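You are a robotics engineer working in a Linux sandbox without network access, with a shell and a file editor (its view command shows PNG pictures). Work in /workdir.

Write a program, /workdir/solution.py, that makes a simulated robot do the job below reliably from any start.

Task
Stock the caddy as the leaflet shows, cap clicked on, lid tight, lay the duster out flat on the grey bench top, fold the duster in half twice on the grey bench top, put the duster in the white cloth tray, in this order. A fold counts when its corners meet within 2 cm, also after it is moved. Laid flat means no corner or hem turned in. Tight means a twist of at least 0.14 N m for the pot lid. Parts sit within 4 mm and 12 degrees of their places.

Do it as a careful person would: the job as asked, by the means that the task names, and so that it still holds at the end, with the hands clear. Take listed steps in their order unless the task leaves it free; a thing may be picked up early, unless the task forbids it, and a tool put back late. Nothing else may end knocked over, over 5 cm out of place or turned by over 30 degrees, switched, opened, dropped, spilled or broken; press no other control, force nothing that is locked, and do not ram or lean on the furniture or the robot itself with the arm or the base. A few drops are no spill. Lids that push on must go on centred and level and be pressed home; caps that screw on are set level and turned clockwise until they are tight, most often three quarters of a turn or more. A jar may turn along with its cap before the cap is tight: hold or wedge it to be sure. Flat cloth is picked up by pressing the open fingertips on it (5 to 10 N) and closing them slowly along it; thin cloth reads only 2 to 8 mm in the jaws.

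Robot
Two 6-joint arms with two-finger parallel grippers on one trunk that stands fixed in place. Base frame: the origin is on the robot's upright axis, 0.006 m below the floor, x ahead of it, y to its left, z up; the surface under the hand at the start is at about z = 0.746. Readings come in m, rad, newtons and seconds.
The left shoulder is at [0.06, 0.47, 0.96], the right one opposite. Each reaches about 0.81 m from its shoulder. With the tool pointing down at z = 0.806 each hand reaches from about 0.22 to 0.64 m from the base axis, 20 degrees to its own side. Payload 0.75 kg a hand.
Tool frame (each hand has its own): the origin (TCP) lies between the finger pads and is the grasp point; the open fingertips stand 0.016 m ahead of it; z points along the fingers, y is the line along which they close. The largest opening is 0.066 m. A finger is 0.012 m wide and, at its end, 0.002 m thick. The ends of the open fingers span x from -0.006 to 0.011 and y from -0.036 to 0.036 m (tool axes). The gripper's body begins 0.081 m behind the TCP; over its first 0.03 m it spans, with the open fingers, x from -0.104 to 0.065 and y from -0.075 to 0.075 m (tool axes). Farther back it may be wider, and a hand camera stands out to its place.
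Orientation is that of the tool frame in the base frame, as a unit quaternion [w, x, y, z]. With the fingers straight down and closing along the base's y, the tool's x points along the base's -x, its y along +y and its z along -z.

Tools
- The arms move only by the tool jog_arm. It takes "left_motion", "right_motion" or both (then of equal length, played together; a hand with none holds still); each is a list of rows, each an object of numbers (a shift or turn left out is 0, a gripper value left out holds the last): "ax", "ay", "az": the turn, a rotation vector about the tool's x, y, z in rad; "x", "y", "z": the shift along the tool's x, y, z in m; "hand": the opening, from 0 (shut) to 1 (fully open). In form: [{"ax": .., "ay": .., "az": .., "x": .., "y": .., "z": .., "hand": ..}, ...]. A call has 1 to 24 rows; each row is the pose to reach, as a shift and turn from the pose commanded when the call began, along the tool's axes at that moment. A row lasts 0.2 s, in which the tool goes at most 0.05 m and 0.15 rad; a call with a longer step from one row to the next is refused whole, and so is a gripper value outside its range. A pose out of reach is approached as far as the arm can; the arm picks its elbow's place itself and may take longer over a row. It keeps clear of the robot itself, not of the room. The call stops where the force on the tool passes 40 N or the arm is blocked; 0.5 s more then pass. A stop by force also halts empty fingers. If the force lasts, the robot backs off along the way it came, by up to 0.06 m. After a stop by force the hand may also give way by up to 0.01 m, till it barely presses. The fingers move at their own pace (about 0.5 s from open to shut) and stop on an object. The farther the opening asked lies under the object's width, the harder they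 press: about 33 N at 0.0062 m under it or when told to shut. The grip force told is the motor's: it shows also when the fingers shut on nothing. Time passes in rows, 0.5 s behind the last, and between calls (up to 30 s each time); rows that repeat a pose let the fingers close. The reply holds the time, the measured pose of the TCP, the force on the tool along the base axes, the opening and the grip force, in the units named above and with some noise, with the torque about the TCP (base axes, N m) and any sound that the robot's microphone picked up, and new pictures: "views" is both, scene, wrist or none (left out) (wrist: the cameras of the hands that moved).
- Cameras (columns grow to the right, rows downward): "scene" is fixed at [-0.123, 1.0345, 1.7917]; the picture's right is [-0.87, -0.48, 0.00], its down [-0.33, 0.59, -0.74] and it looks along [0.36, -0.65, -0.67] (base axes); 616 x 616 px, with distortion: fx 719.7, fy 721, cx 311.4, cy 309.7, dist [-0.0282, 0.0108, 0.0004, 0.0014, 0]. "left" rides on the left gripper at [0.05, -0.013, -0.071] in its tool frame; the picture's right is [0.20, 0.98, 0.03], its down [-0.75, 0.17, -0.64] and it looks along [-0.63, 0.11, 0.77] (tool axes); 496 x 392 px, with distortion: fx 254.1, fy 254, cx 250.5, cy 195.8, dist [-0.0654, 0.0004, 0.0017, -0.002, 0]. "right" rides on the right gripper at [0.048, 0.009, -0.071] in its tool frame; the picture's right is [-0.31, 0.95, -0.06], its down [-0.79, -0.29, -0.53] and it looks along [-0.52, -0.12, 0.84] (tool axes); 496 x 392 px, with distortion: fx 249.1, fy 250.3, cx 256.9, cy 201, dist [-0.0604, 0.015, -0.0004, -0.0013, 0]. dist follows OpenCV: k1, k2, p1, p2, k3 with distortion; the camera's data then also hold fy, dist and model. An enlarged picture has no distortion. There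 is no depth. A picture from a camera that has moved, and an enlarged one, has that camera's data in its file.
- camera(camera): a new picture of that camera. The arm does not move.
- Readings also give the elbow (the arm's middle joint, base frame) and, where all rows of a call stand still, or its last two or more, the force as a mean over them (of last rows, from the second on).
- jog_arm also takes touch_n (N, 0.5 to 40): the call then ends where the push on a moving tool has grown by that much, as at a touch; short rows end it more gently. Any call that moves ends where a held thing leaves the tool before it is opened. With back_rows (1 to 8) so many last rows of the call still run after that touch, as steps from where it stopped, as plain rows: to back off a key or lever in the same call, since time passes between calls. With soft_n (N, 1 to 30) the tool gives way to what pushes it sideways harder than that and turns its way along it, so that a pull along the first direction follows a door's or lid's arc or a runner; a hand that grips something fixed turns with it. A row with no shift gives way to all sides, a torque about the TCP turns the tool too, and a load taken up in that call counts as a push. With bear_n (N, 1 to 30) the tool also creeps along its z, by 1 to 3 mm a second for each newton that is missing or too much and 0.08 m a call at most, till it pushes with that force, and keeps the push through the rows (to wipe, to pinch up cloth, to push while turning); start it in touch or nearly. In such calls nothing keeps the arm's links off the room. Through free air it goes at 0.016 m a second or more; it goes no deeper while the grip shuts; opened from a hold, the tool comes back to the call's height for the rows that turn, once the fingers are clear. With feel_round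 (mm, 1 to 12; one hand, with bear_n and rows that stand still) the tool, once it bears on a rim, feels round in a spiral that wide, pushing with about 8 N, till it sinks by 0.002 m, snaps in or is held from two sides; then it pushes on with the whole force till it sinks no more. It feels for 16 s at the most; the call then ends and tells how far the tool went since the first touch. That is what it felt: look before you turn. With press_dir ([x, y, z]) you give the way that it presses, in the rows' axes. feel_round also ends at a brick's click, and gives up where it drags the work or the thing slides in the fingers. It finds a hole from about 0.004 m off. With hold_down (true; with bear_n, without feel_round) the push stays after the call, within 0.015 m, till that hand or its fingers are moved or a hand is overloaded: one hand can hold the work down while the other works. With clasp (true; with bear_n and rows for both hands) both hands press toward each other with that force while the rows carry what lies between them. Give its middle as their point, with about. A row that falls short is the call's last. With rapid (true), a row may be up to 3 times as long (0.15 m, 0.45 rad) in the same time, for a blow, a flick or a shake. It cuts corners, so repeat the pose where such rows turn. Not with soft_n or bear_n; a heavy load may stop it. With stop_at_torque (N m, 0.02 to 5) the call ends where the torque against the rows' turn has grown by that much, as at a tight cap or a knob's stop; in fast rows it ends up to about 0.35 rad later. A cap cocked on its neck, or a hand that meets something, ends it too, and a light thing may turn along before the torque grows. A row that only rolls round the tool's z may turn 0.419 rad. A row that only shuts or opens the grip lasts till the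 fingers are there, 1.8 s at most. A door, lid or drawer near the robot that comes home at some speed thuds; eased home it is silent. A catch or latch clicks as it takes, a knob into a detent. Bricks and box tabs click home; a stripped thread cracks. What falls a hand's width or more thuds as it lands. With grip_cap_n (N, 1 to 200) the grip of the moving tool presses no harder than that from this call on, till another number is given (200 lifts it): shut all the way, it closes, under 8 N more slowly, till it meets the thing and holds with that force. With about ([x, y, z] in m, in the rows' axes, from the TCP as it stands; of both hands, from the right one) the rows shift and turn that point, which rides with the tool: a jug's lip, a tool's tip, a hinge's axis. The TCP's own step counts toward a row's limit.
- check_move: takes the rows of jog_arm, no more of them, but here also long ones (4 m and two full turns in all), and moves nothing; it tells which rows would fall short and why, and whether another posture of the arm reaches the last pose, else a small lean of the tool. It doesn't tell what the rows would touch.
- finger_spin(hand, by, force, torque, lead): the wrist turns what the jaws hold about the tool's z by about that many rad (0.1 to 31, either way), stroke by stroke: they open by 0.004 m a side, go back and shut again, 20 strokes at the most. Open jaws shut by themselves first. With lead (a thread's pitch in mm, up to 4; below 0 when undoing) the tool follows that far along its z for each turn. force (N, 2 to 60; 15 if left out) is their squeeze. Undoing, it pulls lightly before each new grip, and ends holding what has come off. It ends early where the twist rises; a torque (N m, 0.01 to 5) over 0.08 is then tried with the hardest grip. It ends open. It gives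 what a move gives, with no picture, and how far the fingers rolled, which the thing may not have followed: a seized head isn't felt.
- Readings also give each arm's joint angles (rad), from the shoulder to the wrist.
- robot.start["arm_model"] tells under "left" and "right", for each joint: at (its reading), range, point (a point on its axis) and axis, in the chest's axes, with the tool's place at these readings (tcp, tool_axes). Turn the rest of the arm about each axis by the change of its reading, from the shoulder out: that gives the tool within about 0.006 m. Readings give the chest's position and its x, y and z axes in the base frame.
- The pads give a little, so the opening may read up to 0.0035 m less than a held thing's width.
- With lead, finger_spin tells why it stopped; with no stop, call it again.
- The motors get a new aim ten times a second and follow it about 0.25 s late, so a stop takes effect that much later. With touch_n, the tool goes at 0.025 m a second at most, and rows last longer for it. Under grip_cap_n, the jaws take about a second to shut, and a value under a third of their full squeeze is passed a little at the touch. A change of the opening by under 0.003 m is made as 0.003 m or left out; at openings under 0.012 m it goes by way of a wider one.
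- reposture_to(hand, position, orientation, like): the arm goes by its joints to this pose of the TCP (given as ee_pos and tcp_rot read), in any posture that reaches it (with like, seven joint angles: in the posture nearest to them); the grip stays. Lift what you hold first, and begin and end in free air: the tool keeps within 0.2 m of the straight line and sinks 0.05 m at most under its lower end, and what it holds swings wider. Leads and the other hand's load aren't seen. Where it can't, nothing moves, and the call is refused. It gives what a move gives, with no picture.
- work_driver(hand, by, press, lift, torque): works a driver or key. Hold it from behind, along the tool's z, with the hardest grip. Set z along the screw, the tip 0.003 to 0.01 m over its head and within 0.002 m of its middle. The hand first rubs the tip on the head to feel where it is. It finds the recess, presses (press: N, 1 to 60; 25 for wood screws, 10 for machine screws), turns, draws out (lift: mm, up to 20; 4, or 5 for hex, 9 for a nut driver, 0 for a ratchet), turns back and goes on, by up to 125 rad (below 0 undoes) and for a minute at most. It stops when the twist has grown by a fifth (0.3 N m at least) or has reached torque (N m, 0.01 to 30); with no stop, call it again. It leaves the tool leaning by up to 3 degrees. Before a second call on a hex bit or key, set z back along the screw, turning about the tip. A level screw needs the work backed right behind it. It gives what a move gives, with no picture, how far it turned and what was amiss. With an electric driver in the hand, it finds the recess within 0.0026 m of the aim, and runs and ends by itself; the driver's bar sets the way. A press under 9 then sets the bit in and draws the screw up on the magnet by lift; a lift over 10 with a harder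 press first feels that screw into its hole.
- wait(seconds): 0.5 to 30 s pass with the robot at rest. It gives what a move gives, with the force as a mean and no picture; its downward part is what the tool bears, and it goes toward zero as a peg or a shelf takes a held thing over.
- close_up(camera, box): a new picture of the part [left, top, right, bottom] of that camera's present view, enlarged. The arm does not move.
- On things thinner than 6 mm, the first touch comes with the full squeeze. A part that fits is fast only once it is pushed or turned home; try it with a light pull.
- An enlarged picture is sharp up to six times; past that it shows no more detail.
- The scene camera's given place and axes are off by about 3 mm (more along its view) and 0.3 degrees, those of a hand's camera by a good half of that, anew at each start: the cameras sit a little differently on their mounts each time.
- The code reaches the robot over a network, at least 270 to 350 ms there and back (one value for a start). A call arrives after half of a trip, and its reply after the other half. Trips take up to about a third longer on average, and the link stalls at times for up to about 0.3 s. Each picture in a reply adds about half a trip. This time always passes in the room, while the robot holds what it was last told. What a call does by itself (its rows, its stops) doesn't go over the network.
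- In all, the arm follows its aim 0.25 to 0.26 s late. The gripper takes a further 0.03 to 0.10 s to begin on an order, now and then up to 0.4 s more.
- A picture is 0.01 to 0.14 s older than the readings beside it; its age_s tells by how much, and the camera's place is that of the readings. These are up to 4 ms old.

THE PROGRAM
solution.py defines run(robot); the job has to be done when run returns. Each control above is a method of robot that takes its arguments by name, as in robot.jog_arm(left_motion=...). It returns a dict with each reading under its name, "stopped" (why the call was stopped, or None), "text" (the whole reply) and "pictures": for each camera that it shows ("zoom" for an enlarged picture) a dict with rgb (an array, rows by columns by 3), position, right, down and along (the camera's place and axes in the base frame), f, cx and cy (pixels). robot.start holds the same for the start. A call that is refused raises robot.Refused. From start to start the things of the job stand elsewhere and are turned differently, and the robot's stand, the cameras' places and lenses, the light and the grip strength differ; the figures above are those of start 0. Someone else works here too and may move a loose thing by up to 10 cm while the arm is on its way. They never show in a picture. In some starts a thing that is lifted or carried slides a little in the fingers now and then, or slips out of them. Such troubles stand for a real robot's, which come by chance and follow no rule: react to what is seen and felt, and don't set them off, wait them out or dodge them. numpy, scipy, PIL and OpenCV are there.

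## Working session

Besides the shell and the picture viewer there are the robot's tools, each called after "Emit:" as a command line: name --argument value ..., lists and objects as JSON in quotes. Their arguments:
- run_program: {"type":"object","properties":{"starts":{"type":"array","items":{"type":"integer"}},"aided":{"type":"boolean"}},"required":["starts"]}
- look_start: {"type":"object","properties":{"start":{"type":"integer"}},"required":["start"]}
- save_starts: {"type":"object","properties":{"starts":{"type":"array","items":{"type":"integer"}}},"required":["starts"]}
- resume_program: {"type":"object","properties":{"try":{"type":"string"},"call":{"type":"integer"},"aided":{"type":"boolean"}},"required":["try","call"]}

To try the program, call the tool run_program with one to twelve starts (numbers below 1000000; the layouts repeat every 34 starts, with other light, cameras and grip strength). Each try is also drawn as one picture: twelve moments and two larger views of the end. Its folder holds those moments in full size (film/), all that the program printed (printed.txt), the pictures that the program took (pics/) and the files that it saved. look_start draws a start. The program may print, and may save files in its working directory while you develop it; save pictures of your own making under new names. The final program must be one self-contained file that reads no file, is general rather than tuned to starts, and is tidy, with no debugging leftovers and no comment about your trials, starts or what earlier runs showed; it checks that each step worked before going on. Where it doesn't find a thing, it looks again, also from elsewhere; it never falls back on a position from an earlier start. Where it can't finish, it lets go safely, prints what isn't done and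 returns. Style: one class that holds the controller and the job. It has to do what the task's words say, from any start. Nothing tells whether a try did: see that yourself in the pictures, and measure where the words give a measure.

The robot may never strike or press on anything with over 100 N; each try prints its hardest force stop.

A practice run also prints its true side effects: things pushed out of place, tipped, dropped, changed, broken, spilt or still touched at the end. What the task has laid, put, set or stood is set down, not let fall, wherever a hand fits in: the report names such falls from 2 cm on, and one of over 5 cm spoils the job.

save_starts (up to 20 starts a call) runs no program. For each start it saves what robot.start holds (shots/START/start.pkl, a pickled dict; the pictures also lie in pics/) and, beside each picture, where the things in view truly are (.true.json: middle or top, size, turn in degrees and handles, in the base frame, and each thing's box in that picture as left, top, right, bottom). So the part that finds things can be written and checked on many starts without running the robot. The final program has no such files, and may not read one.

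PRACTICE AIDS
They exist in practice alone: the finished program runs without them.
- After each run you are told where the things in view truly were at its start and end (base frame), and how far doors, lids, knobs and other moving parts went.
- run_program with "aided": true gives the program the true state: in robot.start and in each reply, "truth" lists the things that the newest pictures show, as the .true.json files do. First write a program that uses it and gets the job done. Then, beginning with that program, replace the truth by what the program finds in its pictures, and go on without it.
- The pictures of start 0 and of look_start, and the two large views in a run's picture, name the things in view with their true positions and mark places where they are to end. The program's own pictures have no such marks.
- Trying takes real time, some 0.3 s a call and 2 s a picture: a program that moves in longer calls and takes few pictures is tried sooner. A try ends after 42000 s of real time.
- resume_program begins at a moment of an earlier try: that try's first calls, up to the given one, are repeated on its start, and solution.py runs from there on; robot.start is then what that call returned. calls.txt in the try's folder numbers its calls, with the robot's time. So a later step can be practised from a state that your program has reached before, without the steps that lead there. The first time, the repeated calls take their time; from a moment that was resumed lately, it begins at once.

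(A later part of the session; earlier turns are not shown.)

```bash
cd /workdir && cat src/60_stock.py | head -c 29800
```

```text
    # ------------------------------------------------------------ planning holds

    def ease(self, hand, tool, width, skip, load=None, rises=(0.02, 0.045, 0.075), least=0.0005):
        """How good a pose is that is reached from above: the more, the better; None if it won't do."""
        q = self.posture(hand, tool)
        if joint_room(q) < -0.07 or carry(tool, hand_points(width))[:, 2].min() < self.level - 0.003:
            return None
        way = [q] + [self.posture(hand, shifted(tool, rise * UP)) for rise in rises]
        room = min(map(joint_room, way))
        gap = min(self.clearance(hand, p, width, (*skip, "bench", "duster"), load) for p in way)
        if gap < least or room < -0.07 or np.abs(way[-1] - q).max() > 0.8:
            return None
        return (min(gap, 0.015) * 50 + min(room, 0.2) + 15 * min(room, 0.0) - 0.08 * (abs(q[3]) + abs(q[5]))
                - 2 * max(0.0, 0.95 - q[2]))

    def best_hold(self, hand, load, skip=()):
        """The best way to take a thing with a given grip: (ease, tool pose, opening) or None."""
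        name, grip = load
        frame, count = self.place[name], BARS[name][0] * 2 if name in BARS else 32
        outward = bearing(frame[:3, :3].T @ (frame[:3, 3] - SHOULDER[hand])) * (name not in BARS)
        tools = [frame @ pose(about_z(outward + roll), 0) @ inverse(grip) for roll in np.arange(count) * 2 * np.pi / count]
        tools = [tool for tool in tools if abs(tool[2, 1]) < 0.3 and tool[2, 2] < 0]
        if name in BARS:
            tools = [tool for tool in tools
                     if self.clearance(hand, self.posture(hand, tool), 2 * RADIUS[name], ("duster", *BARS)) > 0.002]
        to_duster = self.place.get("duster", frame)[:3, 3] - frame[:3, 3]
        shunned = 0.7 * unit(to_duster) * (length(to_duster) < 0.14)
        for play in (0.016, 0.01, 0.007):
            width = 2 * RADIUS[name] + play
            options = [(ease - abs(tool[2, 1]) - abs(tool[:3, 1] @ shunned) + 40 * play, tool, width) for tool in tools
                       for ease in [self.ease(hand, tool, width, (name, *skip))] if ease is not None]
            if options:
                return max(options, key=lambda option: option[0])
        return None

    def best_placing(self, hand, load, goal, skip=()):
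        """The best tool pose that gives a held thing a pose, turned about the upright at will."""
        name, grip = load
        options = []
        for yaw in np.arange(32) * np.pi / 16:
            tool = hinge(about_z(yaw), carry(goal, HEIGHT[name] / 2 * UP)) @ goal @ inverse(grip)
            ease = self.ease(hand, tool, 2 * RADIUS[name] + 0.008, skip, load)
            if ease is not None:
                options.append((ease + 0.2 * (name == "stone" and abs(np.sin(2 * yaw)) < 0.1), tool))
        return max(options, key=lambda option: option[0], default=None)

    def best_carry(self, hand, name, goal, skip, grips):
        """Of some (cost, grip), the one that best suits a thing's place and its goal: (ease, grip) or None."""
        random, options = np.random.default_rng(self.mishaps), []
        for cost, grip in grips:
            hold = self.best_hold(hand, (name, grip))
            placing = hold and (goal is None and (0.0,) or self.best_placing(hand, (name, grip), goal, skip))
            if placing:
                options.append((hold[0] + placing[0] - cost + 0.07 * self.mishaps * random.normal(), grip))
        return max(options, key=lambda option: option[0], default=None)

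    def seat(self, name, height=None):
        """A part's pose in the caddy, or at another height over it."""
        hole, home = SEATS[name][:2]
        return self.place["caddy"] @ pose(np.eye(3), [*HOLES[hole][:2], home if height is None else height])

    def waysides(self, name, near, mover):
        """Poses on the bench with room for a thing, in reach of the hands that need it, the best first."""
        spots = self.work_area(0.02)
        room = np.min([distance_to(other, frame, spots + 0.008 * UP)
                       for other, frame in self.place.items() if other != name], 0) - 0.035 * (name in BARS)
        reach = np.array([length(flat(spots - SHOULDER[hand])) for hand in (HANDS if name in BARS else (mover, self.stocker))])
        cost = 0.5 * length(flat(spots - near)) - 4 * np.minimum(room, 0.08) + np.abs(reach - 0.5).sum(0)
        good = (room > 0.04) & (reach.min(0) > 0.3) & (reach.max(0) < 0.68) & (self.bench_margin(spots) > 0.05)
        stances = [np.eye(4)]
        if name in BARS:
            stances = [pose(about_y(way * np.pi / 2), [-way * HEIGHT[name] / 2, 0, RADIUS[name] + 0.002]) for way in (-1, 1)]
        return [shifted(stance, spot) for spot in spots[good][np.argsort(cost[good])][:60:6] for stance in stances]

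    # ------------------------------------------------------------ picking and placing

    def load_pose(self, hand):
        return self.tool(hand) @ self.held[hand][1]

    def holds(self, hand, name):
        return -0.007 < self.width(hand) - 2 * RADIUS[name] < 0.005 and self.now[hand + "_grasp_force"] > 8

    def sight(self, hand, name):
        """Correct a thing's place by a close look from the hand; gives how far it was off."""
        guess, middle = self.place[name], HEIGHT[name] / 2 * UP
        if name in BARS:
            view = self.look(hand, self.extent(name, margin=0.03))
            score, frame = polish([view], outline_of(name), guess, [0.015, 0.04, 0.05, 0.003, 0.001, 0.003], middle)
            self.track_rest([view])
            self.note('sight', name, score, self.miss(name, frame)); self.draw(view, [outline_of(name), outline_of('rest')], [frame, self.place['rest']], name)  #D
        else:
            score, frame = self.confirm(name, hand, guess, 0.012)
        if score < (0.4 if name == "stone" else 0.25):
            self.lost[name] = self.place.pop(name)[:3, 3]
            raise RuntimeError(f"the {name} is not where it was")
        self.place[name] = frame
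        return length(carry(frame, middle) - carry(guess, middle))

    def close_on(self, hand, name, frame):
        """Shut the jaws on a thing that has this pose, which they centre between them."""
        self.play({hand: [self.aim[hand]] * 3}, {hand: np.array([2 * RADIUS[name] + 0.002, 2 * RADIUS[name] - 0.003, 0.0])})
        self.note('closed', hand, name, self.width(hand))  #D
        if not self.holds(hand, name):
            raise RuntimeError(f"the jaws missed the {name}")
        grip = inverse(self.tool(hand)) @ frame
        pinched = carry(grip, carry(inverse(grip), PADS) * UP)
        self.held[hand] = (name, shifted(hinge(swing(grip[:3, 2], grip[:3, 2] * [1, 0, 1]), pinched) @ grip,
                                         -pinched * EY))

    def sees(self, hand, tool, name):
        """Whether a hand at this pose has a thing's foot in its camera's picture."""
        pixel = self.wide_pixels(hand, self.place[name][None, :3, 3], tool @ self.mount[hand])[0]
        return name in BARS or (pixel > 25).all() and (pixel + 25 < self.wide[hand]["rgb"].shape[1::-1]).all()

    def pick(self, hand, name, grip):
        tool = self.best_hold(hand, (name, grip))[1]
        rise = self.extent(name)[:, 2].max() - carry(tool, TIPS)[2] + 0.025
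        lookouts = [shifted(tool, (rise + more) * UP - back * flat(tool[:3, 2]))
                    for more in (0.01, 0.05, 0.1) for back in (0.0, 0.04, 0.08, 0.12, 0.18)]
        lookout = next((lookout for lookout in lookouts if self.sees(hand, lookout, name)
                        and self.clearance(hand, self.posture(hand, lookout), skip=("duster",)) > 0.003), lookouts[0])
        self.travel(hand, self.posture(hand, lookout), OPENING)
        self.sight(hand, name)
        for grip in [shifted(grip, back * UP) for back in (0.0, 0.001, 0.002)]:
            hold = self.best_hold(hand, (name, grip))
            if hold:
                break
        else:
            raise RuntimeError(f"the {name} can't be taken this way")
        _, tool, width = hold
        if np.abs(self.posture(hand, tool) - self.q[hand]).max() > 0.8:
            self.travel(hand, self.posture(hand, shifted(tool, rise * UP)))
        self.slide(hand, shifted(tool, (rise - 0.012) * UP), width=width)
        if name not in BARS and self.sees(hand, self.tool(hand), name) and self.sight(hand, name) > 0.004:
            raise RuntimeError(f"the {name} has moved")
        self.approach(hand, tool, (0.007,))
        self.slide(hand, tool, touching=True)
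        short = (tool - self.tool(hand))[:3, 3] @ flat(tool[:3, 2])
        if short > 0.001:
            self.slide(hand, shifted(tool, short * flat(tool[:3, 2])), touching=True)
        self.note('pick', name, (self.tool(hand) - tool)[:3, 3] * 1000, 'lean', np.arccos(-tool[2, 2]), 'play', width - 2 * RADIUS[name], 'room', joint_room(self.q[hand]))  #D
        self.lost[name] = self.extent(name).mean(0)
        del self.place[name]
        if self.tool(hand)[2, 3] > tool[2, 3] + 0.005:
            raise RuntimeError(f"the fingers don't get round the {name}")
        self.close_on(hand, name, tool @ grip)
        self.slide(hand, shifted(tool, 0.045 * UP), 0.012)

    def put_aside(self, hand):
        """Set the load down on the bench where it can be taken better, and draw the hand back."""
        name = self.held[hand][0]
        placings = (self.best_placing(hand, self.held[hand], goal)
                    for goal in self.waysides(name, self.load_pose(hand)[:3, 3], hand))
        _, tool = next(filter(None, placings), (0, None))
        if tool is None:
            raise RuntimeError(f"there is no room to set the {name} down")
        self.travel(hand, self.posture(hand, shifted(tool, 0.045 * UP)))
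        self.approach(hand, tool, (0.008,))
        self.slide(hand, shifted(tool, -0.003 * UP), 0.005, touching=True)
        self.place[name] = self.load_pose(hand)
        if name not in BARS:
            self.place[name] = pose(np.eye(3), flat(self.place[name][:3, 3]) + self.level * UP)
        self.let_go(hand)
        if name in BARS:
            self.lost[name] = self.extent(name, self.place.pop(name)).mean(0)

    def let_go(self, hand):
        name = self.held[hand][0]
        rise = self.extent(name, self.load_pose(hand))[:, 2].max() - carry(self.tool(hand), TIPS)[2] + 0.035
        self.set_jaws(hand, 2 * RADIUS[name] + 0.009)
        self.held[hand] = None
        self.slide(hand, shifted(self.tool(hand), rise * UP))

    def meeting(self, giver, grip):
        """Tool poses of giver and taker at which a bar passes into the taker's grip."""
        taker, (name, given) = OTHER[giver], self.held[giver]
        random, options = np.random.default_rng(0), []
        for _ in range(700):
            spot = np.array([random.uniform(0.34, 0.44), random.uniform(-0.1, 0.1), self.level + random.uniform(0.07, 0.22)])
            rotation = (about_z(SENSE[giver] * np.pi / 2 + random.uniform(-0.7, 0.7)) @ about_y(random.uniform(0.6, 1.1))
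                        @ about_z(random.uniform(-0.6, 0.6)))
            frame = pose(rotation, spot - 0.06 * rotation[:, 2])
            sides = BARS[name][0]
            tools = {giver: min((frame @ pose(about_z(flip), 0) @ inverse(given) for flip in (0, np.pi)), key=lambda tool: tool[2, 2]),
                     taker: frame @ pose(about_z(random.integers(sides) * 2 * np.pi / sides), 0) @ inverse(grip)}
            postures = {hand: self.posture(hand, tools[hand]) for hand in HANDS}
            room = min(*map(joint_room, postures.values()), joint_room(self.posture(taker, shifted(tools[taker], 0.06 * frame[:3, 2]))))
            if room > 0.1:
                first, second = (carry(tool, hand_points(0.03)[hand_points(0.03)[:, 2] < -0.03]) for tool in tools.values())
                gap = min(length(first[:, None] - second).min(), *(self.clearance(hand, postures[hand]) for hand in HANDS))
                options.append((min(room, 0.4) + 30 * min(gap, 0.04) + 60 * min(gap, 0.025) - 2 * spot[2]
                                - 0.05 * sum(abs(q[3]) + abs(q[5]) for q in postures.values()), tools))
        if not options:
            raise RuntimeError("the hands can't meet")
        return max(options, key=lambda option: option[0])[1]

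    def hand_over(self, giver):
        """Pass a bar that one hand holds across to the other, which takes it by its upper end."""
        taker, name = OTHER[giver], self.held[giver][0]
        grips = [grip_of(GRIP_AT[name], lean) for lean in LEANS]
        placings = [self.best_placing(taker, (name, grip), self.seat(name), ("caddy",)) for grip in grips]
        grip = grips[np.argmax([placing[0] - 0.1 * rank if placing else -9 for rank, placing in enumerate(placings)])]
        tools = self.meeting(giver, grip)
        relation = inverse(tools[giver] @ self.held[giver][1]) @ tools[taker]
        self.travel(giver, self.posture(giver, tools[giver]))
        frame = self.load_pose(giver)
        start = shifted(frame @ relation, 0.06 * frame[:3, 2])
        self.follow({taker: self.route(taker, self.posture(taker, shifted(start, 0.04 * flat(frame[:3, 2]))))
                     + self.straight_path(taker, shifted(start, 0.04 * flat(frame[:3, 2])), start)}, {taker: 0.04})
        views = [self.look(hand, self.extent(name, frame, 0.01)) for hand in HANDS]
        score, seen = self.fit_load(views, name, frame, carry(inverse(self.held[giver][1]), PADS) * UP)
        self.note('meet', score, (inverse(frame) @ seen)[:3, 3] * 1000, np.degrees(turn_vector((inverse(frame) @ seen)[:3, :3])), self.miss(name, seen))  #D
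        for view in views: self.draw(view, outline_of(name), seen, 'meet_' + name)  #D
        if score > 0.2:
            self.held[giver] = (name, inverse(self.tool(giver)) @ seen)
            if seen[:3, 2] @ frame[:3, 2] < np.cos(0.15):
                return self.slide(taker, shifted(start, 0.06 * flat(frame[:3, 2])))
        tool = self.load_pose(giver) @ relation
        self.approach(taker, tool, (0.045, 0.012, 0.0), -frame[:3, 2])
        self.close_on(taker, name, tool @ grip)
        self.held[giver] = None
        self.set_jaws(giver, 0.034)
        self.slide(giver, self.tool(giver) @ pose(np.eye(3), -0.05 * UP))
        spine = self.arm_spine(taker, self.q[taker])[:, :3]
        self.follow({giver: self.route(giver, self.resting_posture(giver, self.caddy_corners(), spine))})

    @staticmethod
    def fit_load(views, name, guess, pivot):
        """The pose of a held part, which may have slid or swung between the pads: (score, pose)."""
        outline, spread = outline_of(name, True), [0.015, 0.05, 0.05 * (name in BARS), 0.002, 0.0012, 0.003]
        rolls = (0.0, np.pi / 6) if name == "rod" else (0.0,)
        options = [polish(views, outline, guess @ pose(about_z(roll), 0), spread, pivot) for roll in rolls]
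        slides = np.array([guess @ shifted(hinge(about_y(pitch), pivot), [x, 0, z]) for pitch, x, z in itertools.product(
            sorted(np.arange(-14, 15) * 0.06, key=abs), np.arange(-3, 4) * 0.003, np.arange(-6, 7) * 0.003)])
        scores = np.mean([agreement(view, outline, slides, 0.002) for view in views], 0)
        score, frame = polish(views, outline, slides[scores.argmax()], spread, pivot)
        return max(options + [(score - 0.04, frame)], key=lambda entry: entry[0])

    def stretched(self, hand, spot, slack):
        """The tool pose with the fingertips on a spot, or a little short of it, that strains the arm least; or None."""
        outward = bearing(spot - SHOULDER[hand])
        options = [(min(room, 0.02) - 0.01 * lean - 10 * short, tool)
                   for short in np.arange(0, slack, 0.002) for lean in np.arange(0, 1.01, 0.02)
                   for tips in [spot + 0.002 * np.sin(lean) * UP - short * heading(outward)]
                   for tool in [pose(pointing_down(outward, lean), tips) @ pose(np.eye(3), -TIPS)]
                   for room in [joint_room(self.posture(hand, tool))] if room > -0.065]
        return max(options, key=lambda option: option[0], default=(0, None))[1]

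    def drag(self, name, way):
        """Draw a low thing that can't be taken along the bench, with the fingertips on its top."""
        top = self.extent(name).mean(0) + (RADIUS[name] if name in BARS else HEIGHT[name] / 2) * UP
        hand = self.nearer_hand(top)
        tool, end = (self.stretched(hand, spot, 0.7 * RADIUS[name]) for spot in (top, top + way))
        if name not in (*BARS, "lid") or top[2] > self.level + 0.05 or tool is None or end is None:
            self.lost[name] = self.place.pop(name)[:3, 3] * UP + flat(top)
            raise RuntimeError(f"the {name} is out of reach")
        self.travel(hand, self.posture(hand, shifted(tool, 0.04 * UP)), 0.0)
        self.approach(hand, tool, (0.015, 0.003))
        self.lost[name] = self.place.pop(name)[:3, 3] * UP + flat(top) + way
        for parts in (np.zeros(3), np.linspace(0, 1, 12)):
            path = [self.posture(hand, between(tool, end, part)) for part in parts]
            self.play({hand: self.lead(hand, path) + self.strain(hand, path[0], 3.5)})
            self.note('dragged', name, (self.tool(hand) - tool)[:3, 3] * 1000, self.force(hand), self.q[hand]); self.snap('drag', top)  #D
        self.slide(hand, shifted(end, 0.05 * UP))

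    def fetch_bar(self, name):
        """Take a bar by its side, if possible with the hand that passes it on."""
        grips = [(20 * lower + 0.5 * abs(abs(lean) - 1.57) + 90 * ahead, grip_of(LOW_GRIP_AT[name] - lower, lean, ahead))
                 for lower in (0.0, 0.01, 0.02) for lean in (1.57, 1.35, 1.85, 2.15, -1.57, -1.85)
                 for ahead in (-0.004, -0.001, 0.0025)]
        frames = [self.place[name], self.place[name] @ pose(about_y(np.pi), HEIGHT[name] * UP)][:1 if name == "brush" else 2]
        for hand in (OTHER[self.stocker], self.stocker):
            options = []
            for frame in frames:
                self.place[name] = frame
                options += [(*option, frame) for option in [self.best_carry(hand, name, None, (), grips)] if option]
            if options:
                _, grip, self.place[name] = max(options, key=lambda option: option[0])
                self.note('grip', name, carry(inverse(grip), PADS) * 1000, grip[:3, 2])  #D
                return self.pick(hand, name, grip)
        middle, across = self.extent(name).mean(0), unit(np.cross(self.place[name][:3, 2], UP))
        self.drag(name, 0.03 * max((across, -across), key=lambda way: min(
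            self.bench_margin(middle + 0.02 * way) - 0.03,
            *(distance_to(other, frame, middle + 0.02 * way) for other, frame in self.place.items() if other != name))))

    def fetch(self, name):
        """Take a round part into the stocking hand, or else so that it can be put within its reach."""
        grips = [(0.12 * rank, grip_of(GRIP_AT[name], lean)) for rank, lean in enumerate(LEANS)]
        option = self.best_carry(self.stocker, name, self.seat(name), ("caddy", SEATS[name][0]), grips[:-1])
        if option:
            return self.pick(self.stocker, name, option[1])
        grips += [(1.2 + 100 * ahead, grip_of(min(GRIP_AT[name] + 0.007, HEIGHT[name] - 0.5 * ahead), lean, ahead))
                  for ahead in (0.003, 0.006, 0.008, 0.01, 0.012) for lean in (0.85, 0.92, 0.98, 1.01)]
        for hand in (self.stocker, OTHER[self.stocker]):
            possible = [entry for entry in grips if self.best_hold(hand, (name, entry[1]))]
            for goal in self.waysides(name, self.place[name][:3, 3], hand):
                option = self.best_carry(hand, name, goal, (), possible)
                if option:
                    self.note('far grip', name, carry(inverse(option[1]), TIPS) * 1000)  #D
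                    self.pick(hand, name, option[1])
                    return self.put_aside(hand)
        spot = self.place[name][:3, 3]
        hand = self.nearer_hand(spot)
        if self.hover(hand, spot, 0.25):
            self.sight(hand, name)
        self.drag(name, 0.05 * unit(flat(SHOULDER[hand] - spot)))

    # ------------------------------------------------------------ stocking

    def track_caddy(self, view):
        """Correct the caddy's place by a hand's close view, or failing that by the scene camera."""
        for view in itertools.chain([view], map(self.look, ["scene"], [self.caddy_corners(margin=0.04)])):
            for reach, angle in [(0.005, 0.0), (0.014, 0.0), (0.014, -0.15), (0.014, -0.3)]:
                guess = hinge(about_z(angle), self.seat("pot")[:3, 3]) @ self.place["caddy"]
                frame, shares, _ = fit_pose([view], caddy_outline, guess, np.array([0, 0, 5, 1, 1, 0]) * reach,
                                            np.geomspace(reach, 0.001, 6))
                self.note('track', shares, self.caddy_fits(view, frame, shares[0], 8 * reach), (frame - self.place["caddy"])[:3, 3] * 1000, self.miss("caddy", frame))  #D
                if self.caddy_fits(view, frame, shares[0], 8 * reach):
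                    return self.move_caddy(frame)
            self.draw(view, caddy_outline, frame, 'track')  #D
        self.lost["caddy"] = self.place["caddy"][:3, 3]
        raise RuntimeError("the caddy is not where it was")

    def check_load(self, hand):
        """Measure how a part sits in the hand, and where the caddy under it stands."""
        name = self.held[hand][0]
        points = np.vstack([self.extent(name, self.load_pose(hand), 0.008),
                            carry(self.seat(name, CADDY_SIZE[2]), box_corners((0.06, 0.06, 0)))])
        views = [self.look(hand, points), self.look("scene", points)]
        guess, pivot = self.load_pose(hand), GRIP_AT[name] * UP
        self.track_caddy(views[0])
        spread = np.array([0.015, 0.05, 0.05 * (name in BARS), 0.002, 0.001, 0.003])
        score, frame = self.fit_load(views, name, guess, pivot)
        self.note('load', name, 'polish', score, (frame - guess)[:3, 3] * 1000)  #D
        frame, found, _ = fit_pose(views, outline_of(name, True), frame, spread / 2, (0.0012, 0.0007), pivot)
        self.note('   fit', found, (frame - guess)[:3, 3] * 1000, np.degrees(turn_vector((inverse(guess) @ frame)[:3, :3])), self.miss(name, frame))  #D
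        for view in views: self.draw(view, [outline_of(name), caddy_outline], [frame, self.place["caddy"]], 'held_' + name)  #D
        self.held[hand] = (name, inverse(self.tool(hand)) @ frame)

    def upright(self, hand, name):
        """The tool pose near the present one that has the load upright at its seat."""
        frame = self.load_pose(hand)
        return pose(swing(frame[:3, 2], UP) @ frame[:3, :3], self.seat(name)[:3, 3]) @ inverse(self.held[hand][1])

    def foot_height(self, hand):
        return self.load_pose(hand)[2, 3] - self.level

    def enter(self, hand, name, aside):
        """Lower a part past the rim, stirring it if it stands on that; gives whether it went in."""
        _, home, rim, _ = SEATS[name]
        tool = shifted(self.upright(hand, name), aside + (rim - home) * UP)
        for gap in (0.008, 0.0035):
            if gap > 0.005 or self.foot_height(hand) > rim + gap + 0.001:
                self.approach(hand, tool, (gap,))
        self.note('over', (self.load_pose(hand) - self.seat(name, rim))[:3, 3] * 1000, self.q[hand])  #D
        self.slide(hand, shifted(tool, -0.004 * UP), 0.003, touching=True)
        for radius in (0.0025, 0.0035, 0.0045, 0.006, 0.0):
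            self.note('down', (self.load_pose(hand) - self.seat(name, rim))[:3, 3] * 1000, self.force(hand))  #D
            if self.foot_height(hand) < rim - 0.0025:
                return True
            if radius:
                self.stir(hand, radius)
        return False

    def sink(self, hand, name):
        """Lower a part that has entered; gives whether it got home without leaning over."""
        _, home, rim, _ = SEATS[name]
        urge, stalls = 0.0, 0
        while stalls < 4:
            before = self.foot_height(hand)
            goal = max(before - (0.005 if before > rim - 0.006 else 0.009), home - 0.002)
            self.slide(hand, shifted(self.upright(hand, name), (goal - home - urge) * UP), 0.005, touching=True)
            self.note('sink', (self.load_pose(hand) - self.seat(name))[:3, 3] * 1000, self.force(hand))  #D
            height = self.foot_height(hand)
            if length(flat((self.load_pose(hand) - self.seat(name))[:3, 3])) > 0.003 + 0.25 * (rim - height):
                return False
            if height < home + 0.002 or name == "cap":
                break
            urge = np.clip(urge + 0.6 * (height - goal), 0.0, 0.005)
            if height > before - 0.002:
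                stalls += 1
                self.stir(hand, 0.003)
        if stalls and name in BARS and self.foot_height(hand) < home + 0.004:
            self.check_load(hand)
            return self.load_pose(hand)[2, 2] > np.cos(0.12) and length((self.load_pose(hand) - self.seat(name))[:3, 3]) < 0.014
        return name == "cap" or self.foot_height(hand) < home + 0.004

    def fit_in(self, hand):
        """Bring the held part home in the caddy."""
        name = self.held[hand][0]
        hole, home, rim, clear = SEATS[name]
        placing = self.best_placing(hand, self.held[hand], self.seat(name), ("caddy", hole))
        if not placing:
            return self.put_aside(hand)
        self.travel(hand, self.posture(hand, shifted(placing[1], (clear - home + 0.03) * UP)))
        self.clicked = False
        for attempt in range(7):
            self.slide(hand, shifted(self.upright(hand, name), (rim - home + 0.012 + 0.006 * (name == "cap")) * UP), 0.012)
            self.check_load(hand)
            if self.load_pose(hand)[2, 2] < np.cos(0.15):
                return self.slide(hand, shifted(self.tool(hand), 0.025 * UP))
            if self.enter(hand, name, 0.002 * (attempt > 1) * heading(attempt * 2.4)) and self.sink(hand, name):
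                break
            self.slide(hand, shifted(self.tool(hand), (rim + 0.005 - self.foot_height(hand)) * UP), 0.008, touching=True)
        else:
            raise RuntimeError(f"the {name} doesn't go in")
        if name == "cap":
            for force in (10, 18, 24, 28):
                self.push(hand, force)
                if self.clicked:
                    break
            if not self.clicked and self.foot_height(hand) > home - 0.001:
                self.note('NO SNAP', (self.load_pose(hand) - self.seat(name))[:3, 3] * 1000)  #D
                raise RuntimeError("the cap doesn't click on")
        self.place[name] = self.load_pose(hand)
        self.seated.append(name)
        self.let_go(hand)

    def caddy_views(self):
        """Ever new views of the caddy and what stands in it."""
        points = np.vstack([self.caddy_corners(margin=0.01), self.caddy_corners() + 0.09 * UP])
        self.park(points)
        yield self.look("scene", points)
        for yaw in (-0.5, 0.5):
            if self.hover(self.stocker, points.mean(0), 0.3, yaw):
                yield self.look(self.stocker, points)

    def check_seat(self, name):
        """Look whether a part that the hand has let go of sits in its place."""
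        def outline(eye):
            return [(points[shown], directions[shown], colour) for points, directions, colour in outline_of(name, True)(eye)
                    for shown in [points[:, 2] > CADDY_SIZE[2] + 0.002 - SEATS[name][1]] if shown.any()]

        for view in self.caddy_views():
            self.track_caddy(view)
            score, frame = polish([view], outline, self.seat(name), [0.02, 0.02, 0.4 * (name in BARS), 0.001, 0.001, 0.002], 0 * UP)
            self.note('seat', name, score, (frame - self.seat(name))[:3, 3] * 1000, np.degrees(np.arccos(frame[2, 2])), self.miss(name, self.seat(name)))  #D
            self.draw(view, outline, frame, 'seat_' + name)  #D
            if score > {"rod": 0.47, "stone": 0.4, "oil": 0.35}.get(name, 0.25):
                return
        self.seated.remove(name)
        self.lost[name] = self.lost["caddy"] = self.place.pop(name)[:3, 3]
        raise RuntimeError(f"the {name} didn't stay in its place")

    def lid_stroke(self, hand):
        """Tool poses that turn the lid clockwise, as far and as upright as there is room for."""
        frame, options = self.seat("lid"), []
        way = bearing(frame[:3, 3] - SHOULDER[hand])
        for lean in (0.0, 0.15, 0.3, 0.45, 0.6, 0.75, 0.9):
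            runs, last = [[]], None
            for yaw in np.arange(2.6, -2.6, -0.1):
                tool = pose(about_z(way + yaw), frame[:3, 3]) @ inverse(grip_of(0.006, lean))
                q = self.posture(hand, tool)
                if last is not None and np.abs(q - last).max() > 0.35:
                    runs.append([])
                if self.ease(hand, tool, 0.058, ("lid", "pot"), None, (0.025, 0.055), 0.002) is None or q[1] > JOINT_HIGH[1] - 0.03:
                    runs.append([])
                else:
                    runs[-1].append(tool)
                last = q
            stroke = max(runs, key=len)
            bend = min((self.posture(hand, tool)[2] for tool in stroke[len(stroke) // 2:][:1]), default=0.0)
            options.append((min(len(stroke), 16) + 9 * (len(stroke) > 4) - 10 * lean - 8 * max(0.0, 0.85 - bend), stroke))
        stroke = max(options, key=lambda option: option[0])[1]
        if len(stroke) < 4:
            raise RuntimeError("there is no room to turn the lid")
        return stroke[max(0, len(stroke) // 2 - 10):][:20]

    def wedged(self, hand, tools, tilts):
        """Postures that tilt the pot, held by its lid, in its hole."""
        pivot = self.seat("pot", 0.018)[:3, 3]
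        return [self.posture(hand, shifted(hinge(turn(unit(flat(tool[:3, 0])) * tilt), pivot) @ tool, 0.0176 * abs(tilt) * UP))
                for tool, tilt in 
```

```bash
cd /workdir && cat src/60_stock.py | tail -c +29700; sed -n 1,135p src/10_head.py
```

```text
at(tool[:3, 0])) * tilt), pivot) @ tool, 0.0176 * abs(tilt) * UP))
                for tool, tilt in zip(tools, np.broadcast_to(tilts, len(tools)))]

    def twist(self, hand, stroke, force, tilt=0.0):
        """Turn the lid by one stroke; gives the twist that is felt at its end.

        The pot is kept from turning along by pressing it down, or more firmly by
        tilting it so that it wedges in its hole.
        """
        def aims(tools, parts):
            path = self.wedged(hand, tools, tilt * np.array(parts))
            return {hand: self.lead(hand, path) + [self.strain(hand, q, force * part) for q, part in zip(path, parts)]}

        self.approach(hand, stroke[0], (0.016, 0.005, 0.0))
        self.set_jaws(hand, 0.0)
        if not self.holds(hand, "lid"):
            raise RuntimeError("the jaws missed the lid")
        self.play(aims(stroke[:1] * 4, (0.25, 0.5, 0.75, 1.0)))
        stopped = self.play(aims(stroke, [1.0] * len(stroke)), stop_at_torque=0.24)["stopped"] or ""
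        felt = 0.24 if "torque" in stopped else self.now[hand + "_moment"][2]
        self.note('twist', force, tilt, felt, self.force(hand), self.now[hand + '_moment'], self.width(hand), self.now[hand + '_grasp_force'])  #D
        end = np.argmax([tool[:3, 1] @ self.tool(hand)[:3, 1] for tool in stroke])
        self.play(aims([stroke[end]] * 3, (0.6, 0.2, 0.0)))
        self.set_jaws(hand, 0.058)
        raised = [shifted(tool, 0.05 * UP) for tool in stroke[end::-1]]
        self.follow({hand: self.straight_path(hand, stroke[end], raised[0]) + self.straight_path(hand, raised[0], raised[-1])})
        view = self.look(hand, self.extent("pot", margin=0.035))
        self.note('REL', [(self.true(n)['yaw'], self.true(n)['tilt'], self.true(n)['centre'][2]) for n in ('lid', 'pot', 'caddy') if self.true(n)])  #D
        self.track_caddy(view)
        return felt

    def tighten_lid(self):
        """Run the lid down its thread, then turn it against the wedged pot till it resists."""
        hand, tilt, firm = self.stocker, 0.19, 0
        stroke = inverse(pose(np.eye(3), self.seat("lid")[:3, 3])) @ self.lid_stroke(hand)
        self.note('stroke', len(stroke), np.arccos(-stroke[0][2, 2]))  #D

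        def here(tools):
            return [shifted(tool, self.seat("lid")[:3, 3]) for tool in tools]

        self.travel(hand, self.posture(hand, shifted(here(stroke)[0], 0.05 * UP)), 0.058)
        self.track_caddy(self.look(hand, self.extent("pot", margin=0.035)))
        while self.lid_turn < 9.0:
            self.twist(hand, here(stroke), 12.0 if self.lid_turn else 7.0)
            self.lid_turn += 0.1 * (len(stroke) - 1)
        ways = [(side, [between(stroke[i], stroke[i + 3], part) for part in np.linspace(0, 1, 10)])
                for side in (-1, 1) for i in range(len(stroke) - 3)]
        side, stroke = max(ways, key=lambda way: min(
            min(joint_room(q), 0.2) + 20 * min(self.clearance(hand, q, 0.046, ("lid", "pot")), 0.012) - 0.03 * way[0]
            for q in self.wedged(hand, here(way[1][::3]), 0.26 * way[0])))
        self.slide(hand, shifted(here(stroke)[0], 0.05 * UP))
        for _ in range(14):
            before = self.place["caddy"]
            felt = self.twist(hand, here(stroke), 6.0, side * tilt)
            dragged = before[:3, 1] @ self.place["caddy"][:3, 0] < -0.07
            firm += int(felt > 0.21) + int(felt > 0.34) + int(dragged)
            if firm >= 2:
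                return
            tilt = min(tilt + 0.02 * (felt <= 0.21 and not dragged), 0.32)
        raise RuntimeError("the lid doesn't get tight")
"""Stock the mould care caddy, then spread, fold and put away the duster.

All lengths are in metres and all poses are 4 x 4 matrices.  The work frame is
the base frame as the scene camera sees it; both arms are calibrated into it by
looking at the caddy, whose shape is known.
"""
import functools
import itertools

import cv2
import numpy as np
from scipy import ndimage
from scipy.optimize import least_squares

EX, EY, UP = np.eye(3)
HANDS = ("left", "right")
OTHER = {"left": "right", "right": "left"}

# The arms.  The left one counts its three rolling joints the other way round.
SENSE = {"left": -1.0, "right": 1.0}
SHOULDER = {"left": np.array([0.06, 0.47, 0.96]), "right": np.array([0.06, -0.47, 0.96])}
UPPER_ARM, FOREARM, HAND_LENGTH, ELBOW_SET = 0.30586, 0.3, 0.19975, 0.19595
JOINTS = [0, 1, 3, 4, 5, 6]
JOINT_LOW = np.array([-2.2, -1.2, 0.5, -2.85, 0.22, -2.85])
JOINT_HIGH = np.array([2.2, 1.14, 2.72, 2.85, 2.0, 2.85])
SWEEP_RANGE = np.array([[-2.2, -1.2, 0.6, -2.92, 0.15, -2.92], [2.2, 1.18, 2.79, 2.92, 2.03, 2.92]])
JOINT_SPARE = np.array([0.5, 0.075, 0.15, 0.18, 0.15, 0.18])
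FRICTION_LAG = np.array([0.0025, 0.012, 0.0075, 0.005, 0.004, 0.0035])
GRAVITY_LAG = np.array([0.0, 0.01, 0.008, 0.0, 0.003, 0.0])
STIFFNESS = np.array([150.0, 265.0, 227.0, 78.0, 37.0, 10.0])
PLATFORM_EDGE, PLATFORM_TOP = 0.172, 0.885
OPENING = 0.066
TIP = 0.016
TIPS = np.array([0.003, 0.0, TIP])
PADS = np.array([0.003, 0.0, 0.01])

# The things.  Each has its origin in the middle of its foot and z along its axis.
BENCH_HEIGHT = 0.74
BENCH_SIZE = (1.18, 0.68)
TRAY_SIZE, TRAY_FLOOR = (0.24, 0.19, 0.025), 0.004
DUSTER_SIZE = np.array([0.272, 0.354, 0.0])
DUSTER_AREA = DUSTER_SIZE[0] * DUSTER_SIZE[1]
HEM_INSET, END_INSET = 0.03, 0.02
ANY_WAY = np.array([[np.cos(angle), np.sin(angle), 0.0] for angle in np.arange(6) * np.pi / 6])
# The swing that sets the hanging duster down: the hands' lead over the landing place, and their height less the duster's.
SWING = [(-0.086, -0.002), (-0.026, -0.002), (0.034, -0.002), (-0.002, -0.029), (-0.038, -0.057), (-0.064, -0.093),
         (-0.082, -0.115), (-0.094, -0.129)]
WHIP = [(-0.15, 0.0), (-0.075, -0.005), (-0.013, -0.003), (-0.092, -0.034), (-0.087, -0.105), (-0.115, -0.14)]
# The hands' way down to a hem's place: how far back, how high, how much the duster hangs, the twist.
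LAYING = [(0.14, 0.13, 1.0), (0.09, 0.08, 0.85, 0.18), (0.025, 0.055, 0.5, 0.18)]
# The stops of a hand that comes from the duster's side: the place of its lower fingertip (from a corner along that side,
# inward and up), its opening, how far it points ahead and down, and how far it has turned over.
ENTRY = np.array([(*spot, 0.05, -0.3, 0.68, 0.0) for spot in [
    (0.12, -0.027, 0.033), (0.12, -0.027, 0.012), (0.105, -0.027, 0.005), (0.105, -0.016, 0.004), (0.105, -0.006, 0.004),
    (0.105, 0.013, 0.004), (0.08, 0.023, 0.004), (END_INSET, 0.019, 0.003)]])
LEAVING = np.array([(0.0, 0.0, 0.0, 0.0), (0.0, 0.0, 0.0, 0.014), (0.0, 0.0, 0.0, 0.024), (0.0, -0.02, 0.01, 0.024),
                    (0.0, -0.04, 0.06, 0.024)]) @ np.eye(4, 7)
# For each fold: how far the hands point ahead, how far they draw the duster in as they lift it, and where they lay its
# end from the other one, to allow for the way that the layers creep when they are carried.
FOLDS = [(0.05, 0.05, np.array([-0.001, -0.008, 0.0])), (-0.15, 0.075, np.array([0.006, 0.0, 0.0]))]
# The duster's rim with no, one and two folds: its least and most length and width, and its deepest dent.
FOLDED = [((0.343, 0.261), (0.374, 0.292), 0.013), ((0.338, 0.118), (0.37, 0.147), 0.018), ((0.16, 0.122), (0.19, 0.156), 0.018)]
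REST_SIZE = (0.08, 0.13, 0.012)
REST_PLATE, REST_RAIL, RAIL_AT = (0.08, 0.13, 0.004), (0.008, 0.13, 0.012), 0.028
LEAFLET_WIDTH = 0.42
LEAFLET_RISE = np.array([0.0, 0.146, 0.267])
CADDY_SIZE = (0.19, 0.096, 0.03)
BOXES = {"caddy": CADDY_SIZE, "tray": TRAY_SIZE, "rest": REST_SIZE, "duster": (0.19, 0.19, 0.055)}
HOLES = {"pot": (0.058, 0.018, 0.023), "oil": (-0.005, 0.018, 0.01485),
         "can": (-0.064, 0.018, 0.01835), "stone": (0.058, -0.031, 0.00935),
         "rod": (-0.005, -0.031, 0.00785), "brush": (-0.064, -0.031, 0.00835)}
RADIUS = {"can": 0.0175, "oil": 0.014, "pot": 0.022, "cap": 0.0175, "lid": 0.0235,
          "brush": 0.007, "rod": 0.006, "stone": 0.006}
HEIGHT = {"can": 0.101, "oil": 0.1, "pot": 0.052, "cap": 0.027, "lid": 0.0125,
          "brush": 0.112, "rod": 0.11, "stone": 0.1}
GRIP_AT = {"can": 0.064, "oil": 0.046, "pot": 0.037, "cap": 0.014, "lid": 0.009,
           "brush": 0.072, "rod": 0.086, "stone": 0.078}
TOW_AT, TOW_LAG = {"can": 0.054, "lid": 0.006}, 0.025
LOW_GRIP_AT = {"brush": 0.038, "rod": 0.048, "stone": 0.042}
# The parts in the leaflet's order: their hole, and the heights of their foot when it
# is home, when it meets the rim and when it is clear of what it goes into or onto.
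SEATS = {"can": ("can", 0.007, 0.03, 0.03), "oil": ("oil", 0.007, 0.03, 0.03),
         "pot": ("pot", 0.007, 0.03, 0.03), "cap": ("can", 0.087, 0.094, 0.108),
         "lid": ("pot", 0.0535, 0.059, 0.059), "brush": ("brush", 0.007, 0.03, 0.03),
         "rod": ("rod", 0.007, 0.03, 0.03), "stone": ("stone", 0.007, 0.03, 0.03)}
STANDING = ("leaflet", "duster", "tray", "rest", "lid", "cap", "can", "oil", "pot")
LEANS = (0.0, 0.2, -0.2, 0.35, -0.4, 0.5, 0.65, 0.8, 0.95)
# Coloured bands: radius, from, to, colour, whether the lower and the upper face have it too.
BANDS = {"can": [(0.0176, 0.025, 0.074, "green", False, False), (0.005, 0.101, 0.101, "any", False, True)],
         "oil": [(0.014, 0.001, 0.058, "orange", True, True)],
         "pot": [(0.017, 0.052, 0.052, "yellow", False, True)],
         "cap": [(0.0175, 0.0, 0.0265, "green", True, True)],
         "lid": [(0.0235, 0.0, 0.012, "red", True, True)]}
# The bars: number of sides, length of the sided part, its colour.
BARS = {"brush": (8, 0.08, "red"), "rod": (6, 0.11, "brass"), "stone": (4, 0.1, "slate")}
NOZZLE = [(0.0078, 0.069, 0.078, "black", True, True), (0.0017, 0.088, 0.1, "black", False, True)]
POT_WALL = [(0.0216, 0.001, 0.036, "any", True, False)]
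BRISTLES = [(0.0062, 0.086, 0.112, "brass", False, True)]
# Colours after white balance: hue and its tolerance in degrees, least saturation.
HUES = {"blue": (216, 26, 0.28), "green": (136, 32, 0.2), "red": (1, 22, 0.33),
        "orange": (28, 19, 0.38), "yellow": (42, 21, 0.21), "wood": (34, 24, 0.2), "brass": (42, 21, 0.56),
        "cloth": (38, 30, 0.3), "maroon": (325, 58, 0.17)}
LOOK_ALIKES = (("can", "cap"), ("oil", "pot", "rest", "rod"), ("pot", "duster"), ("lid", "brush"))


# ---------------------------------------------------------------- geometry

def unit(v):
    v = np.asarray(v, float)
    return v / (np.linalg.norm(v, axis=-1, keepdims=True) + 1e-12)


def length(v):
    return np.linalg.norm(v, axis=-1)


def flat(v):
    return np.asarray(v) * [1.0, 1.0, 0.0]


def bearing(v):
    return np.arctan2(v[1], v[0])


def heading(angle):
    return np.stack([np.cos(angle), np.sin(angle), np.zeros_like(angle, float)], -1)


def wrap(angle):
    return (angle + np.pi) % (2 * np.pi) - np.pi


def ramp(value, start, end):
    return np.clip((value - start) / (end - start), 0.0, 1.0)
```

```bash
cd /workdir && cat tmp/n.sh; ls runs 2>/dev/null | tail -30; ls; bash tmp/n.sh '11[0-9]*' 'GRIP' | head -80
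```

```text
#!/bin/bash
# usage: n.sh RUNGLOB 'regex' [width]
for d in /workdir/runs/$1; do echo "== $(basename $d)"; grep -E "$2" $d/notes.txt | sed -e "s/('vs truth', /(/" -e 's/  */ /g' | cut -c1-${3:-170}; done
105_start57
106_start57
107_start57
108_start57
109_start57
110_start57
111_start57
112_start57
113_start57
114_start57
115_start57
116_start57
117_start101
117_start69
117_start70
117_start76
117_start80
117_start81
117_start84
117_start86
117_start89
117_start92
117_start93
117_start98
118_start93
119_start86
120_start93
121_start86
122_start93
123_start86
build.py
dev
pics
py
runs
shots
solution.py
src
src_bak_059
src_bak_075
src_bak_082
src_bak_084
src_bak_087
src_bak_092
src_bak_093
src_bak_095
src_bak_095b
src_bak_103
src_bak_108
src_bak_117
start0
tmp
== 110_start57
== 111_start57
== 112_start57
== 113_start57
== 114_start57
== 115_start57
== 116_start57
== 117_start101
== 117_start69
== 117_start70
== 117_start76
[480 883.7] GRIP left 0.0017 0.025 [[22, 14, -14]]
[480 883.7] GRIP right 0.0017 0.027 [[29, 4, -15]]
[522 972.5] GRIP left 0.0027 0.026 [[21, -3, -24], [24, 4, 1]]
[522 972.5] GRIP right 0.0025 0.017 []
== 117_start80
[848 1548.5] GRIP left 0.002 0.009 [[16, 6, -6]]
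[848 1548.5] GRIP right 0.0018 0.021 [[25, 2, -7]]
[890 1640.9] GRIP left 0.0024 0.025 [[17, 2, -26], [24, 3, 2]]
[890 1640.9] GRIP right 0.0028 0.017 []
== 117_start81
[459 867.1] GRIP left 0.0018 0.038 [[41, 3, 6]]
[459 867.1] GRIP right 0.0018 0.023 [[15, -3, -19]]
[611 1161.7] GRIP left 0.0 0.026 [[18, -5, -2]]
[611 1161.7] GRIP right 0.0021 0.012 [[7, -2, -29]]
== 117_start84
[589 1068.1] GRIP left 0.002 0.014 [[23, 7, -16]]
[589 1068.1] GRIP right 0.002 0.018 [[17, 2, -14]]
[638 1164.6] GRIP left 0.0014 0.038 [[47, 32, 50]]
[638 1164.6] GRIP right 0.0022 0.036 []
== 117_start86
[751 1319.5] GRIP left 0.0 0.036 []
[751 1319.5] GRIP right 0.0 0.031 [[22, -55, 46]]
== 117_start89
[613 1039.5] GRIP left 0.0018 0.022 [[22, 8, -18]]
[613 1039.5] GRIP right 0.0018 0.024 [[23, -2, -13]]
[654 1124.9] GRIP left 0.0023 0.026 [[19, 3, -21], [23, 1, -4]]
[654 1124.9] GRIP right 0.0073 0.027 []
== 117_start92
[572 1085.4] GRIP left 0.002 0.014 [[14, 2, -15]]
[572 1085.4] GRIP right 0.002 0.023 [[26, 1, -14]]
[613 1174.9] GRIP left 0.0016 0.023 [[17, 2, -18], [23, 5, 4]]
[613 1174.9] GRIP right 0.008 0.023 []
== 117_start93
[563 1104.0] GRIP left 0.0016 0.028 [[28, 1, -7]]
[563 1104.0] GRIP right 0.0018 0.017 [[20, 1, -12]]
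[612 1205.6] GRIP left 0.0018 0.047 [[61, 3, 30], [59, -1, 12]]
[612 1205.6] GRIP right 0.0021 0.046 []
== 117_start98
[527 1000.3] GRIP left 0.0017 0.017 [[11, 14, -12]]
[527 1000.3] GRIP right 0.0021 0.018 [[19, 3, -14]]
[570 1089.5] GRIP left 0.0023 0.015 [[-12, -2, -20], [9, 0, -11]]
[570 1089.5] GRIP right 0.007 0.024 []
== 118_start93
== 119_start86
```

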